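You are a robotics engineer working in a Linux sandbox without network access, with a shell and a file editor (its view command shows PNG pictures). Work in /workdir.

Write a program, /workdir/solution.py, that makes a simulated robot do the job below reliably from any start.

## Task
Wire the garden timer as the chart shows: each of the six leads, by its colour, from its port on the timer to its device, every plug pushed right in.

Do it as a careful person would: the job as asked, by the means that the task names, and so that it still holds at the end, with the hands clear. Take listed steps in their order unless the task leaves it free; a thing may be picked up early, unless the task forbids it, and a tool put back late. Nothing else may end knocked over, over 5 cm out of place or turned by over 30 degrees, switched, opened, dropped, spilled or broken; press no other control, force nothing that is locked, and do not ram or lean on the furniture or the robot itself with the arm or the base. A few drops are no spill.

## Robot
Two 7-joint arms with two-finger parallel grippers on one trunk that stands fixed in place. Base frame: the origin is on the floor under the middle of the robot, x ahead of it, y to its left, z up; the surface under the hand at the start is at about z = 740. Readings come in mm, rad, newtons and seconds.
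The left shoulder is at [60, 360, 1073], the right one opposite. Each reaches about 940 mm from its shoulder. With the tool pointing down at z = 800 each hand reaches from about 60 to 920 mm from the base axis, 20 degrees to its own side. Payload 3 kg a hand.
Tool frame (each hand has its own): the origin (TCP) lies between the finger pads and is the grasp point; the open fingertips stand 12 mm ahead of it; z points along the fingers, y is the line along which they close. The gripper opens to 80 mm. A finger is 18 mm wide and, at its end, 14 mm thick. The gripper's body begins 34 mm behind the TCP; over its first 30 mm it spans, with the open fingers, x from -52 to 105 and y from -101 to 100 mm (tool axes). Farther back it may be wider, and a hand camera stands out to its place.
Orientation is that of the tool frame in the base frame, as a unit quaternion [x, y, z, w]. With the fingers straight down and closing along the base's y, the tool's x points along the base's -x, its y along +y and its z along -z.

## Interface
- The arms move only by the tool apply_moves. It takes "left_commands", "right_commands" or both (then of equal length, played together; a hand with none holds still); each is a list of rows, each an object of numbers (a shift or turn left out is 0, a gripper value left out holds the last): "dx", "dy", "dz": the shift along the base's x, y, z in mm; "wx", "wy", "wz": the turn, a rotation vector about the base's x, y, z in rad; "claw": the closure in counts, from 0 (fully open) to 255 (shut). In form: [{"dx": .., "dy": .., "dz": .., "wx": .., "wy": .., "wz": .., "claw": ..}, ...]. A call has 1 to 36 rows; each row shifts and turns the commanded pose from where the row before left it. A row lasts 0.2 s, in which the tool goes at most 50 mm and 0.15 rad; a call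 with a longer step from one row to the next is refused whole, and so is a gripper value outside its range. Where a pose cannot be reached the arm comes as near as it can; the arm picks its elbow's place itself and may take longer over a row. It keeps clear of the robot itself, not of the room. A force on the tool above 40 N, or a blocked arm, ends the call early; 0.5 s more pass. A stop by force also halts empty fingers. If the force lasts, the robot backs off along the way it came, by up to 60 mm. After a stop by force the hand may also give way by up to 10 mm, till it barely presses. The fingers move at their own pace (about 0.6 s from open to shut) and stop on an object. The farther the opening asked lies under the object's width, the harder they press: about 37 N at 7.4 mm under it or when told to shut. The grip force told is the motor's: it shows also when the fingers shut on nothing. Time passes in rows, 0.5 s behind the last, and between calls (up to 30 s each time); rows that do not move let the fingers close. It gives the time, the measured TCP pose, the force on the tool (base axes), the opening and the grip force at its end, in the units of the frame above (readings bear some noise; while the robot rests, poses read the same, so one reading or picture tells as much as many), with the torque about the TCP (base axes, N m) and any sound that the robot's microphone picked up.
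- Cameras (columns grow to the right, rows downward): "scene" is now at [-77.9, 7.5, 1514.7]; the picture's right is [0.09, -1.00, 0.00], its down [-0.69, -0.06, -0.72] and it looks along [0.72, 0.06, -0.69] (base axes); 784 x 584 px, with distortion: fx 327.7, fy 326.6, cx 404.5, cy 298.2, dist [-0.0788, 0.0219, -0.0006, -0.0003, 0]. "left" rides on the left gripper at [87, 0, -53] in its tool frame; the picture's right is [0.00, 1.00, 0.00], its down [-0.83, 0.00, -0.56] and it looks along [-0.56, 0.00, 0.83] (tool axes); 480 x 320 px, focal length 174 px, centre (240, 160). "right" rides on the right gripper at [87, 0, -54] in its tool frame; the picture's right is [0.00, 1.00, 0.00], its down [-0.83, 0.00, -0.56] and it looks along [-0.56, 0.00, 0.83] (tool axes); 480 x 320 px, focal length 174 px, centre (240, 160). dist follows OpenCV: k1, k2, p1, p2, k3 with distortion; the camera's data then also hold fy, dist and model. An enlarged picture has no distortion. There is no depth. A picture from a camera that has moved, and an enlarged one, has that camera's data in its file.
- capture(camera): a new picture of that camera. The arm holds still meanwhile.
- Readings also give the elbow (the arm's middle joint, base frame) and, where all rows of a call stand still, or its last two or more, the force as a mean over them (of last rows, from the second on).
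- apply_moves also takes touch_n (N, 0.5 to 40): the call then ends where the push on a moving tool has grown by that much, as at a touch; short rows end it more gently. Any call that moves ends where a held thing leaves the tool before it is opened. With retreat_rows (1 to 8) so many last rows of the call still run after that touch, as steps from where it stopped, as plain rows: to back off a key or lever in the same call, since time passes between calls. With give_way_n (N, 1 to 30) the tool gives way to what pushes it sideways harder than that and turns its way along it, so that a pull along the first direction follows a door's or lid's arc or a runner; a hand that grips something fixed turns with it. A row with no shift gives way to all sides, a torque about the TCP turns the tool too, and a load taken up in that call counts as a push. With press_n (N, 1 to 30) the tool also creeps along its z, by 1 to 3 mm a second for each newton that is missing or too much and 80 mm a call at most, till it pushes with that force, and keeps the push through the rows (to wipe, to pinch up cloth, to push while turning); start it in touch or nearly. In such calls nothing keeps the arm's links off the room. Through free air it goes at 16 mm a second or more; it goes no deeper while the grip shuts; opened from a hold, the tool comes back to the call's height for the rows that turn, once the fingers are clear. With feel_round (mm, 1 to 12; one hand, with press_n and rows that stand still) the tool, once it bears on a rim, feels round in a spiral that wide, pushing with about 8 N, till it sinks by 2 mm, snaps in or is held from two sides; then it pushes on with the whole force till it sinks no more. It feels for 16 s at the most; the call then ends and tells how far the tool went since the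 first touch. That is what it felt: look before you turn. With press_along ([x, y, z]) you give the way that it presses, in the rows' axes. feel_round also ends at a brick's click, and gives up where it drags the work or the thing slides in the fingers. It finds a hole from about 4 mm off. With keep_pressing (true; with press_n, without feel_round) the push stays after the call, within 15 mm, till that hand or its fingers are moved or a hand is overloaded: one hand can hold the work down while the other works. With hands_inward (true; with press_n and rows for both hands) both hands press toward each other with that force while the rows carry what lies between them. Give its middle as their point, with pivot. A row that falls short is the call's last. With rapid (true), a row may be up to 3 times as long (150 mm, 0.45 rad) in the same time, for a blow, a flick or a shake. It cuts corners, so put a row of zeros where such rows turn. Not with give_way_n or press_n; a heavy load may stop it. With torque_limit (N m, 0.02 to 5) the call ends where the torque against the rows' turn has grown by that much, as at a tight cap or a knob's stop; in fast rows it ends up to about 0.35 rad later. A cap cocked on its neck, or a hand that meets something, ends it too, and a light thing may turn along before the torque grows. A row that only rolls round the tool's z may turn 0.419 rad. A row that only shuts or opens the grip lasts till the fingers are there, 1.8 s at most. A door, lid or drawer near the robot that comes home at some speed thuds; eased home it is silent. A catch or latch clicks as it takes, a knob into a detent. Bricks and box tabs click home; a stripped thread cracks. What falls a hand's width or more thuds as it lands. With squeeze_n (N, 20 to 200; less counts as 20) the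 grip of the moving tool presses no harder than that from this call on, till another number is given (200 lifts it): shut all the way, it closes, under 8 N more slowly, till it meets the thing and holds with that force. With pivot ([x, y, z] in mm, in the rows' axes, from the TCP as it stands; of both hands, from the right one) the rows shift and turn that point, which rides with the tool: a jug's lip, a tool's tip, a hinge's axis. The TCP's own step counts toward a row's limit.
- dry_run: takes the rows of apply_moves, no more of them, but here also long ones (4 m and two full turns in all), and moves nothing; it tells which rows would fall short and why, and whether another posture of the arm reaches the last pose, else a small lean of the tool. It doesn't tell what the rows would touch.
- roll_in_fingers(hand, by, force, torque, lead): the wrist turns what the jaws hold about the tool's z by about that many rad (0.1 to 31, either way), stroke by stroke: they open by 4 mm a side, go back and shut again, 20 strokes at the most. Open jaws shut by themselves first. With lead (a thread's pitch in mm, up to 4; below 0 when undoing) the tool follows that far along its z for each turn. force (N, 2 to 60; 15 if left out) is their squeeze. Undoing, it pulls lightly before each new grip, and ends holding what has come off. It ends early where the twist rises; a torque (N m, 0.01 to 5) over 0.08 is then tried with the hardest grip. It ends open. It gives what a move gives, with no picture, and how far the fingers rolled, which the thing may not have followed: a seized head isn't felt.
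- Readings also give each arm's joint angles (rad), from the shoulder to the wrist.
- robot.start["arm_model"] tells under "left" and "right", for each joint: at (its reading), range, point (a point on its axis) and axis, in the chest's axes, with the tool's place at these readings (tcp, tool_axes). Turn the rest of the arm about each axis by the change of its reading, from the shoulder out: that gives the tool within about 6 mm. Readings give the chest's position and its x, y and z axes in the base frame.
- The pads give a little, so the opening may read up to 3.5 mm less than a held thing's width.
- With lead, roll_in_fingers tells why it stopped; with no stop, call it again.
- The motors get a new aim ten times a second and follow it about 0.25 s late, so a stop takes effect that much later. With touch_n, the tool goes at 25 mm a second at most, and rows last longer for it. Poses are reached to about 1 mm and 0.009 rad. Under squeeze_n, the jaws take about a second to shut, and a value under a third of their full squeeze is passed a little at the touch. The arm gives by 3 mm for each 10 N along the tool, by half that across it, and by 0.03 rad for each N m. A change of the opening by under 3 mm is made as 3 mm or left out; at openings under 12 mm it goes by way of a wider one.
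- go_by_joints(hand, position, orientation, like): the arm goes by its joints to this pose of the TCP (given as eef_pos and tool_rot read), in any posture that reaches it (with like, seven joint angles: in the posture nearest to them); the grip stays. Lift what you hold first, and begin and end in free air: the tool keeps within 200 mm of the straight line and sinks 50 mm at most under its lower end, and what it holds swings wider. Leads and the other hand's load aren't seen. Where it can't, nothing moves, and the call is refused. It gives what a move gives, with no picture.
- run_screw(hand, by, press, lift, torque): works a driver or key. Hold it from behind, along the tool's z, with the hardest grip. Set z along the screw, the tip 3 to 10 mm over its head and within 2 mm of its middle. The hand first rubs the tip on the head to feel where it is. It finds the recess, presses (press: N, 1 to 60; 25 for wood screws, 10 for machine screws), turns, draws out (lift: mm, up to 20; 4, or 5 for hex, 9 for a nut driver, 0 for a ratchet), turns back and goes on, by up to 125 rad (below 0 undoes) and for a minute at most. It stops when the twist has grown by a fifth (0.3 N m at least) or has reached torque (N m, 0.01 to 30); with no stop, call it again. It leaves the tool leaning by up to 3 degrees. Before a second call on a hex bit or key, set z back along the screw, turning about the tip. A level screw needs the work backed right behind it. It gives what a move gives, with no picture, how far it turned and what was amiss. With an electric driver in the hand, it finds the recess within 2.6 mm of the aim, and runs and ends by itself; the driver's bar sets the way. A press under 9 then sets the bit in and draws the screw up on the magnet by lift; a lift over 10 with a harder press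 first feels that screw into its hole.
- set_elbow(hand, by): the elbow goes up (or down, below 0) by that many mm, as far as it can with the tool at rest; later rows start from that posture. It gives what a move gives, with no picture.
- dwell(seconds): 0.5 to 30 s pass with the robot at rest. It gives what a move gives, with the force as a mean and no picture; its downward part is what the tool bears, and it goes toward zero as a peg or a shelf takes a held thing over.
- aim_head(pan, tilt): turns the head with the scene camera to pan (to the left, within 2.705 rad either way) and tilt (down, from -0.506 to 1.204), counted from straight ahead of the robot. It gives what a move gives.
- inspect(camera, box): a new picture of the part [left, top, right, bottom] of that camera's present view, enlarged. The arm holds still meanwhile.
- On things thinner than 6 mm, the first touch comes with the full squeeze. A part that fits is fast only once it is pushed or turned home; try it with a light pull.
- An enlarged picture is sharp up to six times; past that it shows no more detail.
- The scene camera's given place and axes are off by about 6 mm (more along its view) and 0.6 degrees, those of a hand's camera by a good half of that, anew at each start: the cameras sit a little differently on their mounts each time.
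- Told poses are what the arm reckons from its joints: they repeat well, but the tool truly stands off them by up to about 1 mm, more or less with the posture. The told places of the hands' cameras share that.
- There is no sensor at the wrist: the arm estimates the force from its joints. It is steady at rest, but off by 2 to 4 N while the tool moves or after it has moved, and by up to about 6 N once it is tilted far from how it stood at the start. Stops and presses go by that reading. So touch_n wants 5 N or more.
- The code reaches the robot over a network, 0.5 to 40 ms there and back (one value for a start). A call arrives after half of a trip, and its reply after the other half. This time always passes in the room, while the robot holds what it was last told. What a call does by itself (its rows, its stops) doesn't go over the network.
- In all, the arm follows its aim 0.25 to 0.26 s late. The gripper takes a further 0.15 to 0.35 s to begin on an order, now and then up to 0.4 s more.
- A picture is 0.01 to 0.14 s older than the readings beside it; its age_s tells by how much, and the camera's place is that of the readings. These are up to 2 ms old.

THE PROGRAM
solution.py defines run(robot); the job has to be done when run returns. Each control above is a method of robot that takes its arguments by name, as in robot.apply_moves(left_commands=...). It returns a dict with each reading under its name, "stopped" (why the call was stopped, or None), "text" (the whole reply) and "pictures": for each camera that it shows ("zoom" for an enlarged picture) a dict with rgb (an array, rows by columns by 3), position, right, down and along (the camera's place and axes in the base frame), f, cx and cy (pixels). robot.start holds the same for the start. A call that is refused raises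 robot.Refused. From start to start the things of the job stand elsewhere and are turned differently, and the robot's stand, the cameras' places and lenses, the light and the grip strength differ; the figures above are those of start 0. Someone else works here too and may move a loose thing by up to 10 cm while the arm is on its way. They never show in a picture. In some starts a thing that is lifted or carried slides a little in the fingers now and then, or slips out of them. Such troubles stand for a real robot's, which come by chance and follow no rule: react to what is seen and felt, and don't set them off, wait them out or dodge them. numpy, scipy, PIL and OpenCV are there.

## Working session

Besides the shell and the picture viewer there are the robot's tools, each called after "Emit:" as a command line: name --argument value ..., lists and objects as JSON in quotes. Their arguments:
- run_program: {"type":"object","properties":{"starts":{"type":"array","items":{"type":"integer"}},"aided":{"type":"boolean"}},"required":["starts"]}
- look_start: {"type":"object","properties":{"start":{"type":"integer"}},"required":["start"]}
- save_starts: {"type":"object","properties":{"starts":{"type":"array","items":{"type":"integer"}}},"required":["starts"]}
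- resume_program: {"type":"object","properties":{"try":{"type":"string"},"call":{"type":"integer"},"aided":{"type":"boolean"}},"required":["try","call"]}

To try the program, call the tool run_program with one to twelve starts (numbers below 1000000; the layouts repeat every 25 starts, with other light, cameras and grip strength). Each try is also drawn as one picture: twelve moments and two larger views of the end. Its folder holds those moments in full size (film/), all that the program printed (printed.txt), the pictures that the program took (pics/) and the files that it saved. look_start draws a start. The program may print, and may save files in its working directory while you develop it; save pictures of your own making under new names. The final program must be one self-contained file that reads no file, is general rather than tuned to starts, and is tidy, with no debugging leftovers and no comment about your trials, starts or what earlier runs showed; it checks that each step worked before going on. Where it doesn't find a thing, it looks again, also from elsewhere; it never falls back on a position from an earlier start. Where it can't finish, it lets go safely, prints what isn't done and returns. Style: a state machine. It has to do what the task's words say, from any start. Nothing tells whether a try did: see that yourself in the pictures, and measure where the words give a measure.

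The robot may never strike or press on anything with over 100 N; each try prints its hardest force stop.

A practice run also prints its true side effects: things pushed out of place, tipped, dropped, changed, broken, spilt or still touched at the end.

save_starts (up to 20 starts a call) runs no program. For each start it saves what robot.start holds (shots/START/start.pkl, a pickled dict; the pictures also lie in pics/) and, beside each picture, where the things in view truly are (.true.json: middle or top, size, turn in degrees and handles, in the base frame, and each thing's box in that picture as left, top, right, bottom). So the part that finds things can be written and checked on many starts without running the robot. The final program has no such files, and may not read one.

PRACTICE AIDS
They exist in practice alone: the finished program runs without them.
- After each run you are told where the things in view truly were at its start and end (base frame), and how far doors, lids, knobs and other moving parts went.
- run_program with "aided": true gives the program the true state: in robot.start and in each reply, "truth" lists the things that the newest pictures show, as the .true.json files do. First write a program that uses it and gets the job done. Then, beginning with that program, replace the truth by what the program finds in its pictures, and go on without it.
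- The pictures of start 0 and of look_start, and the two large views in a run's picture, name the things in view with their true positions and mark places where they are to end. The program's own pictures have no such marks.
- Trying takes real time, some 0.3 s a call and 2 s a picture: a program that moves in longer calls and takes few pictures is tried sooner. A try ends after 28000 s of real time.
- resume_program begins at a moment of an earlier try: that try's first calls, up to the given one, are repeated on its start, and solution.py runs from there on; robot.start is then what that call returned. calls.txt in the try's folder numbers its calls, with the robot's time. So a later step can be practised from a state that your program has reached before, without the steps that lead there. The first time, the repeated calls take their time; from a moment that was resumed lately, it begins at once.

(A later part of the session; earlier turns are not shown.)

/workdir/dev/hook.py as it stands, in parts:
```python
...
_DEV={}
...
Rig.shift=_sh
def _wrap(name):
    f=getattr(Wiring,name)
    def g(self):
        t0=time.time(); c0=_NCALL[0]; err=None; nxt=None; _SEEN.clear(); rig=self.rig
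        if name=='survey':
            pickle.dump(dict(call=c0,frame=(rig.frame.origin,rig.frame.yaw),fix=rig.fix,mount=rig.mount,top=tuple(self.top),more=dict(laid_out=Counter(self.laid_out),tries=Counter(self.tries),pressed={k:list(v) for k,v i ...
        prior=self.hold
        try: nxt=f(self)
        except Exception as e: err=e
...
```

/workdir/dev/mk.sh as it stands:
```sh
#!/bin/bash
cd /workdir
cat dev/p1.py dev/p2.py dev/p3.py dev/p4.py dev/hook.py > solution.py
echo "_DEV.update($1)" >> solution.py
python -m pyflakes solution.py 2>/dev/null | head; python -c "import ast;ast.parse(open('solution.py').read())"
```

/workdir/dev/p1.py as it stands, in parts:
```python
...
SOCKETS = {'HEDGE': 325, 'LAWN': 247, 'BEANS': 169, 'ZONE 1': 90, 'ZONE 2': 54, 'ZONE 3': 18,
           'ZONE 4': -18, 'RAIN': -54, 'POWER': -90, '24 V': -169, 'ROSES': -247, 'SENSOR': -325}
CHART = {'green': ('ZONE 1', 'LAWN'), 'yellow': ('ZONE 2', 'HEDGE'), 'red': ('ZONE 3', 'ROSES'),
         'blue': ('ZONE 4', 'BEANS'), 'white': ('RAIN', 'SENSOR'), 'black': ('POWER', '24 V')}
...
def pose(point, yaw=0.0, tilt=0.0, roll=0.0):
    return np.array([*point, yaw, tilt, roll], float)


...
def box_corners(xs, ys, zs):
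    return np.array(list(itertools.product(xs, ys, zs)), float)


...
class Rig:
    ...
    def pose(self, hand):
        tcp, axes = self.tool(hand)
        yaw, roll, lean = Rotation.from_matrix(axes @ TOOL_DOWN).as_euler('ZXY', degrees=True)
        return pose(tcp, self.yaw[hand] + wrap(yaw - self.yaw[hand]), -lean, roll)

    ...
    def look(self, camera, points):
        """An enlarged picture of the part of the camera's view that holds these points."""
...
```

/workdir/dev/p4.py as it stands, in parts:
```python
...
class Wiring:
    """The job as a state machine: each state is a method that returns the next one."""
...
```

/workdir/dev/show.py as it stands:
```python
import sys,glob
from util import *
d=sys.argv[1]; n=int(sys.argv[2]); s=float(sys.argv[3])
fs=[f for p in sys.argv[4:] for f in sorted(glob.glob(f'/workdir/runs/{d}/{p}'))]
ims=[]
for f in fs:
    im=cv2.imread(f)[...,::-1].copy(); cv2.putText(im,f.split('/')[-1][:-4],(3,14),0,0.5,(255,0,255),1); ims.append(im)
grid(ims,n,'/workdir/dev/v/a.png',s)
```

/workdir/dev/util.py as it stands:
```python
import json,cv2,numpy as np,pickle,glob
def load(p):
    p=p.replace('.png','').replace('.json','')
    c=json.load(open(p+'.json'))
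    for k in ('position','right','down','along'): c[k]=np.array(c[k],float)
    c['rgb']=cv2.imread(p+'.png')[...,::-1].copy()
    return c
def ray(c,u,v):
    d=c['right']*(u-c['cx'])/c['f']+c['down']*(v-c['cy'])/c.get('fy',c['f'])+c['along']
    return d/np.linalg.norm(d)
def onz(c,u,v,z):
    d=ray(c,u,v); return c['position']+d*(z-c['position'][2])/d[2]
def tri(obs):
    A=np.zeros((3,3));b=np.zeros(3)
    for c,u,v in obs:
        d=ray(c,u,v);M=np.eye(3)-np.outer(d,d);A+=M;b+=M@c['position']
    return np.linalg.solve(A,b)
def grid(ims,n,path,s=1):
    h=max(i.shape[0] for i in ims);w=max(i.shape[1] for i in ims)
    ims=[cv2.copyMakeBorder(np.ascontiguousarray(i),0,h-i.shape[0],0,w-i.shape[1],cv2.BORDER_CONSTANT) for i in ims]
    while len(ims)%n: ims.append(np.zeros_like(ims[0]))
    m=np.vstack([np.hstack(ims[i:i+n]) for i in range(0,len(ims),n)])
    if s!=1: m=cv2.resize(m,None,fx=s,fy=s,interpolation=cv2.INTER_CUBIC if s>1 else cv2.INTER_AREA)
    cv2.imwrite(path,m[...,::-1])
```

View /workdir/dev/v/a.png

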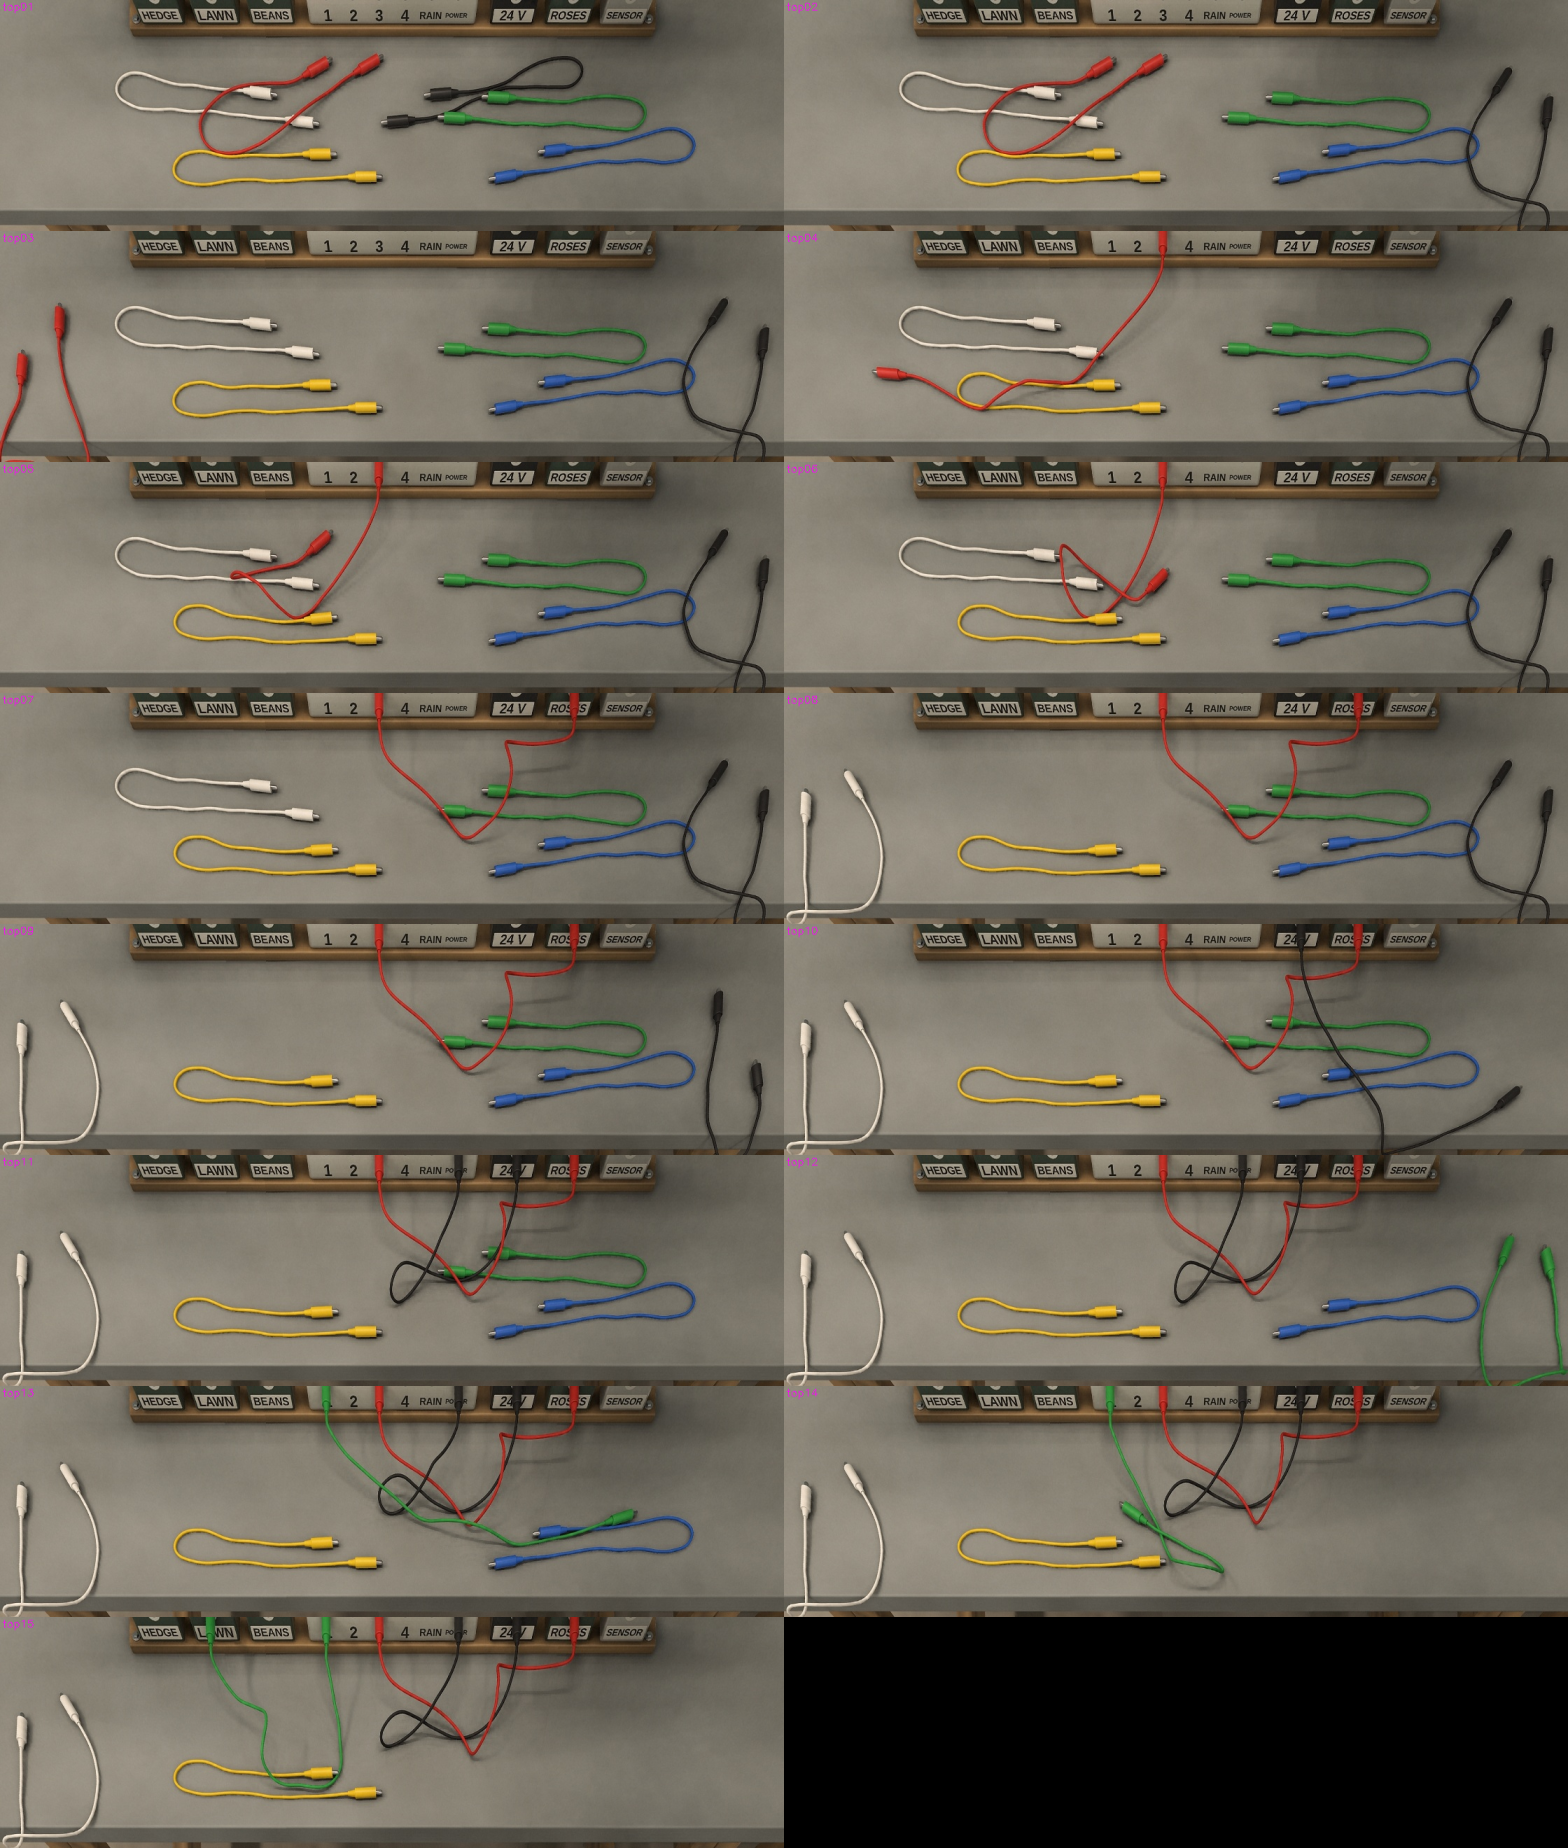

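```bash
cd /workdir/dev; sed -n '/survey R13 /,/survey R14 /p' ../runs/033_start80/log.txt | cut -c1-260; ls ../runs/033_start80/film | head -20; python show.py 033_start85 2 0.7 'top0[1-9].jpg' 'top1[0-6].jpg'; cp v/a.png v/b.png; python show.py 033_start80 1 1 'top13.jpg' 'near13.jpg' 'top14.jpg'
```

```text
#467 t804 10s survey R13 in 5 gre90:1.00/-2.2 red18:1.00/-2.4 bla-90:1.00/-2.1 bla-169:1.00/-1.9 red-247:1.00/-1.8 | gre(-144,-329,6 h-71 0.92) yel(-180,101,6 h-87 0.99) yel(-209,38,6 h-90 0.93) blu(-165,-225,6 h98 0.96) blu(-208,-162,6 h100 0.92) whi(-86,464,
#481 t804 0s choose green->LAWN right cost 3.7/3.7 RELAY [-146.0, -323.5, 14.0, -71.4, 16.0, 0.0] plug [-144.4, -328.5, 6.0] h-71 p0 s0.92 cover gre<blu1 blu<gre1 
#481 t813 5s approach green->LAWN right cost 7.3/3.6 RELAY [-145.8, -323.6, 13.9, -71.6, 14.9, 0.0] plug [-144.2, -328.2, 6.9] h-72 p-1 s1.00 
#487 t822 9s take [-145.2, -323.5, 15.6, -71.7, 14.7, 0.1] gap 10.8 F [0.5, -0.6, 0.4]  
#491 t826 12s lift [-147.8, -315.6, 79.9, -71.7, 15.5, -0.1] gap 10.8 F [-0.1, -0.9, -1.5]  
#492 t846 110s lay_down [-157.8, 50.1, 17.2, 0.1, 15.7, 0.2] gap 10.9 F [-1.6, 1.4, -0.7]  
#496 t849 9s let_go  
#498 t852 13s survey R14 in 5 gre90:1.00/-1.9 red18:1.00/-1.6 bla-90:1.00/-2.4 bla-169:1.00/-2.2 red-247:1.00/-2.2 | gre(-138,62,6 h53 0.83) yel(-180,101,6 h-87 0.99) yel(-207,39,6 h-87 0.91) whi(-86,464,6 h31 0.83) whi(-118,533,6 h-0 0.68) 
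00_0s.png
01_38s.png
02_106s.png
03_156s.png
04_256s.png
05_355s.png
06_554s.png
07_766s.png
08_946s.png
09_1105s.png
10_1369s.png
11_1554s.png
```

View /workdir/dev/v/a.png

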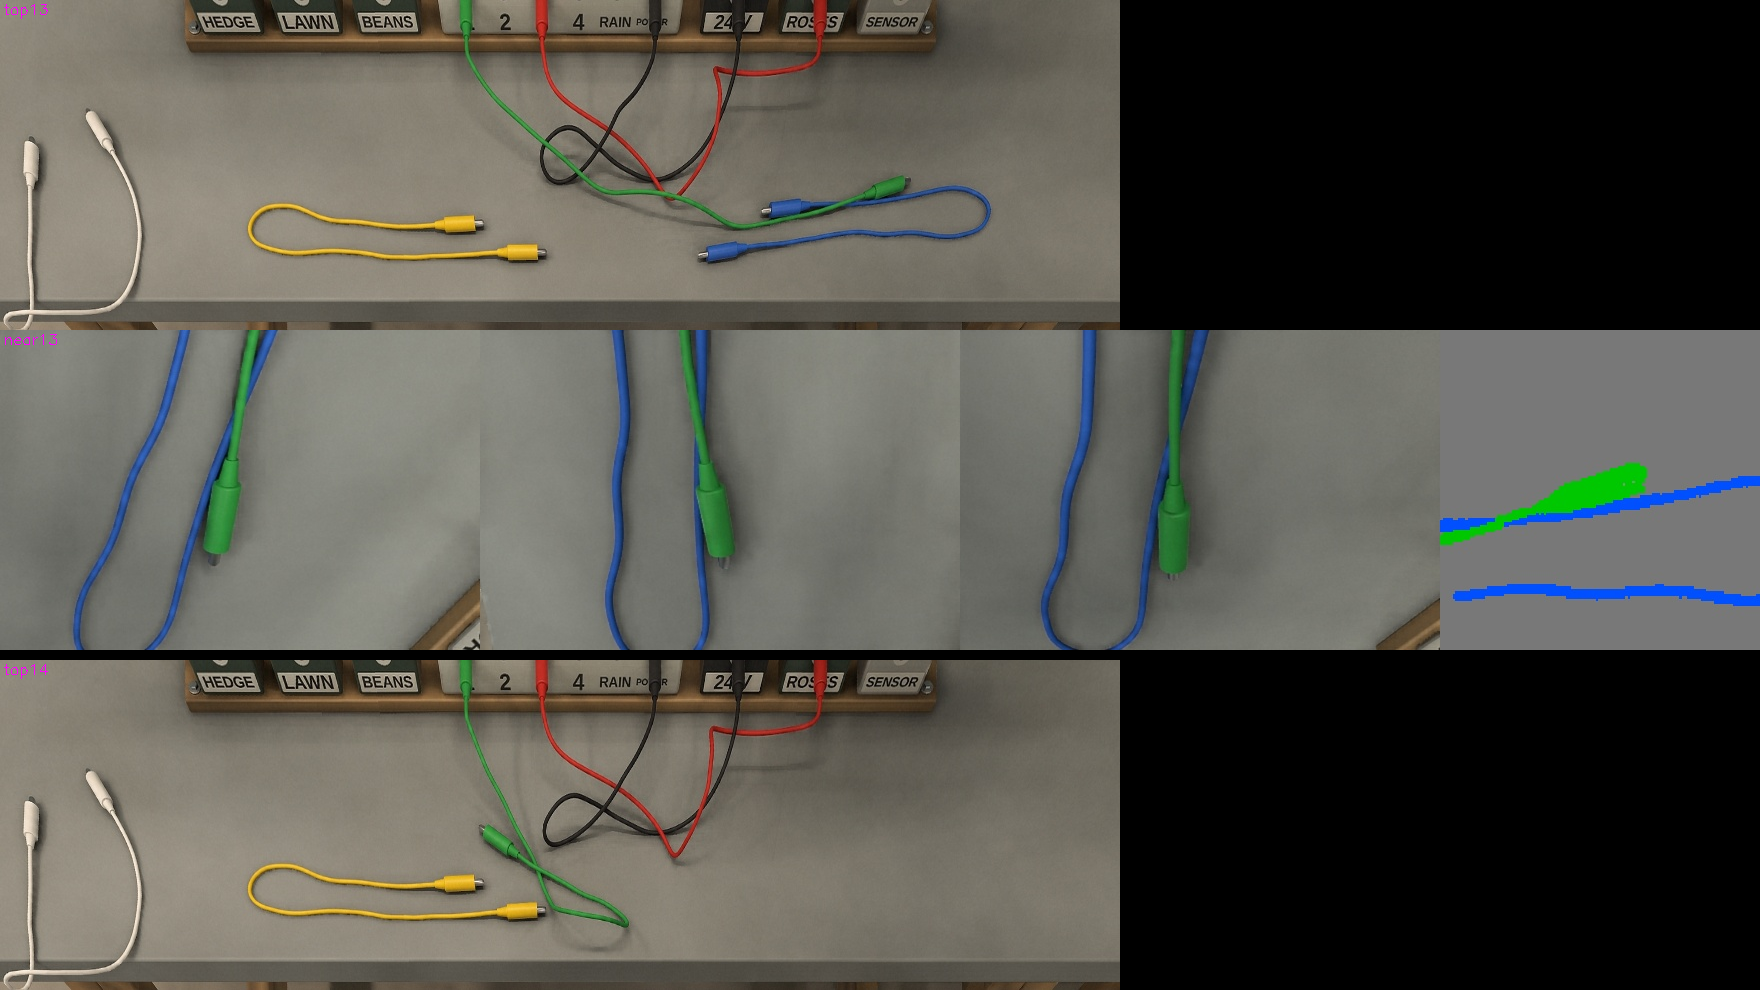

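View /workdir/dev/v/b.png

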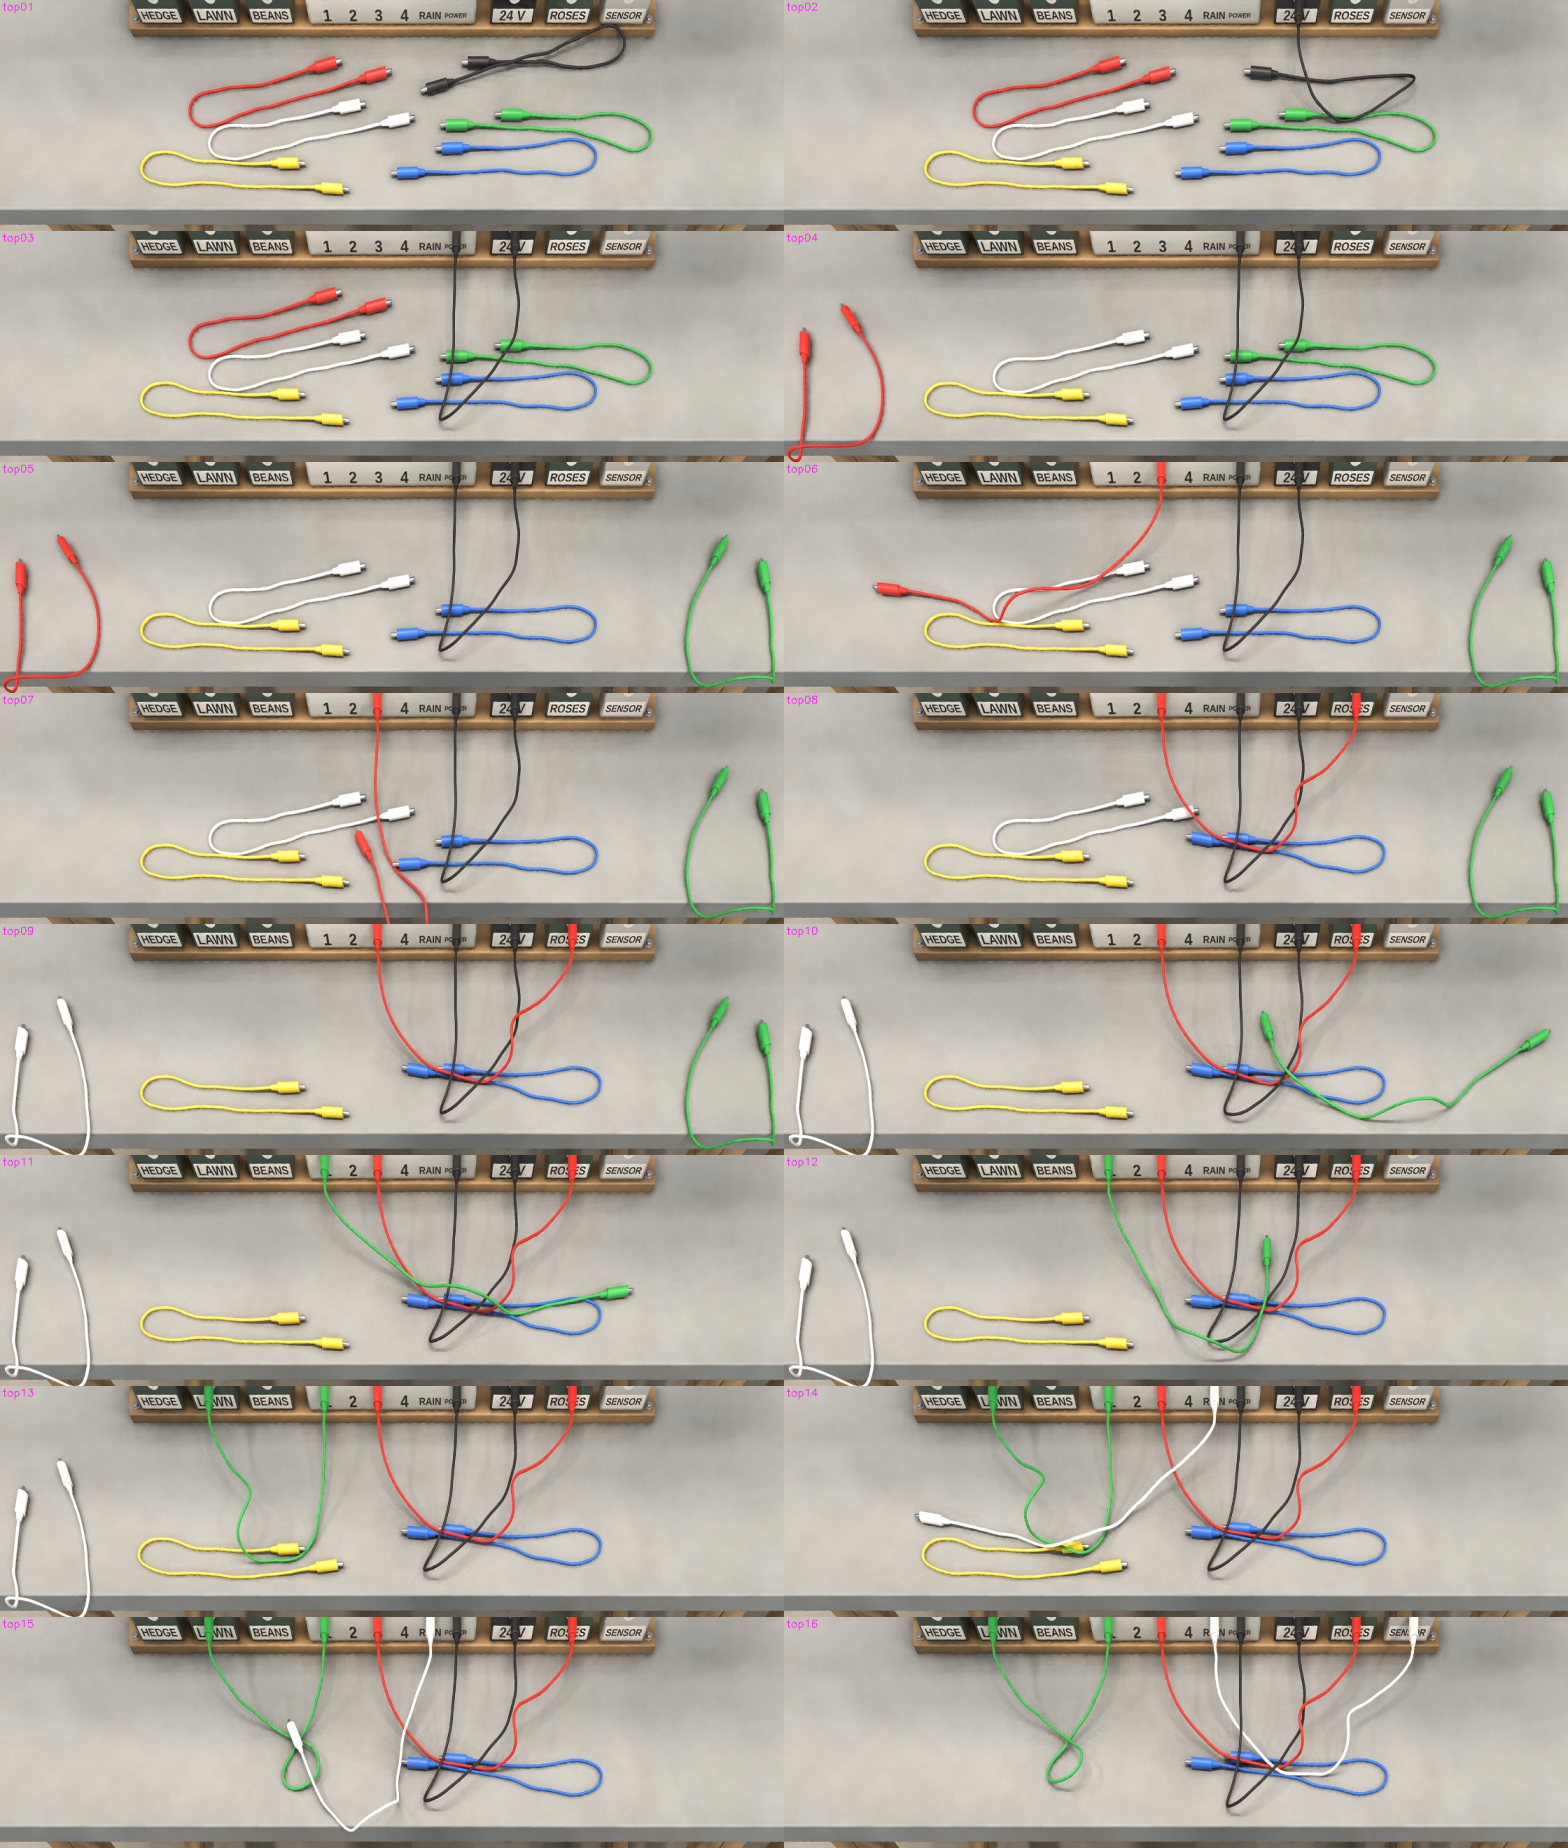

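```bash
cd /workdir/dev && cat > t16.py <<'E'
import re,glob,sys,numpy as np
from collections import defaultdict
runs=[d for p in sys.argv[1:] for d in sorted(glob.glob(f'/workdir/runs/{p}*'))]
stat=defaultdict(list); big=[]
for d in runs:
    rounds=[]
    for l in open(d+'/log.txt'):
        m=re.match(r'#(\d+) t(\d+) \d+s (\w+) (.*)',l)
        if not m: continue
        c,t,n,x=m.groups()
        if n=='survey' and '|' in x:
            P=defaultdict(list)
            for k,a,b in re.findall(r'(\w{3})\((-?\d+),(-?\d+),',x.split('|')[1]): P[k].append(np.array([float(a),float(b)]))
            ins=[s[:3] for s in x.split('|')[0].split()[3:]]
            rounds.append(dict(R=x.split()[0],P=P,ins=ins,ev=[],col=None,call=c))
        elif rounds:
            r=rounds[-1]; r['ev'].append(n)
            if n=='choose' and '->' in x: r['col']=x[:3]; r['what']=x.split()[0]
    for a,b in zip(rounds,rounds[1:]):
        if not a['col'] or not({'lift','draw_out','haul_in'}&set(a['ev'])): continue
        kind=('second' if a['col'] in a['ins'] else 'first')+' '+('cable' if 'lift' not in a['ev'] else 'relay' if 'lay_down' in a['ev'] else 'direct')
        worst=0; worstx=0; who=''
        for k,ps in a['P'].items():
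            if k==a['col'] or len(ps)<2: continue
            if len(b['P'][k])==0 and not any(r['P'][k] for r in rounds[rounds.index(b):]): worst=worstx=300; who=k+' GONE'; continue
            if len(b['P'][k])<2: continue
            q=b['P'][k]
            if sum(np.linalg.norm(u-v) for u,v in zip(ps,q))>sum(np.linalg.norm(u-v) for u,v in zip(ps,q[::-1])): q=q[::-1]
            for u,v in zip(ps,q):
                worst=max(worst,np.linalg.norm(u-v))
                if u[0]-v[0]>worstx: worstx=u[0]-v[0]; who=f'{k} {u}->{v}'
        if any(k!=a['col'] and len(ps)==2 for k,ps in a['P'].items()):
            stat[kind].append((worst,worstx))
            if worstx>15: big.append((d.split('/')[-1],a['R'],a['call'],kind,a['what'],who))
for k,v in sorted(stat.items()):
    v=np.array(v); print(f'{k:14s} n={len(v):3d} moved>15: {(v[:,0]>15).sum():3d} toward edge >15: {(v[:,1]>15).sum():3d} >30: {(v[:,1]>30).sum():3d}')
for b in big: print(*b)
E
python t16.py 029 030 032 033
```

```text
first cable    n=140 moved>15:  20 toward edge >15:   9 >30:   5
first direct   n=174 moved>15:   6 toward edge >15:   0 >30:   0
first relay    n= 19 moved>15:   0 toward edge >15:   0 >30:   0
second cable   n= 17 moved>15:   0 toward edge >15:   0 >30:   0
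second direct  n=175 moved>15:  30 toward edge >15:   2 >30:   1
second relay   n=101 moved>15:   9 toward edge >15:   6 >30:   3
029_start26 R9 371 first cable red->None whi [-101.  109.]->[-123.  176.]
029_start26 R14 560 first cable yellow->None whi [-116.  149.]->[-136.  157.]
030_start28 R1 36 first cable red->None whi [-85. 167.]->[-169.  285.]
030_start28 R3 108 second relay red->ROSES yel [-183.  127.]->[-205.  113.]
032_start50 R19 668 first cable green->None bla [ -33. -107.]->[ -63. -145.]
032_start51 R10 379 first cable red->None whi [-101.  109.]->[-133.  317.]
032_start53 R5 177 first cable red->None whi [-85. 166.]->[-151.  288.]
033_start75 R14 546 first cable green->None bla [ -36. -106.]->[ -59. -132.]
033_start76 R15 511 first cable red->None whi [-101.  108.]->[-135.  249.]
033_start78 R1 36 first cable red->None whi [-85. 166.]->[-168.  295.]
033_start79 R11 415 second relay white->SENSOR bla [ -91. -455.]->[-117. -531.]
033_start80 R13 467 second relay green->LAWN blu GONE
033_start81 R8 276 second relay red->ROSES yel [-193.  156.]->[-209.  147.]
033_start82 R5 166 second direct white->SENSOR gre [-117. -110.]->[-134. -108.]
033_start83 R12 426 second direct green->LAWN yel [-213.   40.]->[-248.   38.]
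033_start84 R4 134 second relay red->ROSES yel [-181.  144.]->[-236.   20.]
033_start85 R14 520 second relay white->SENSOR yel GONE
```

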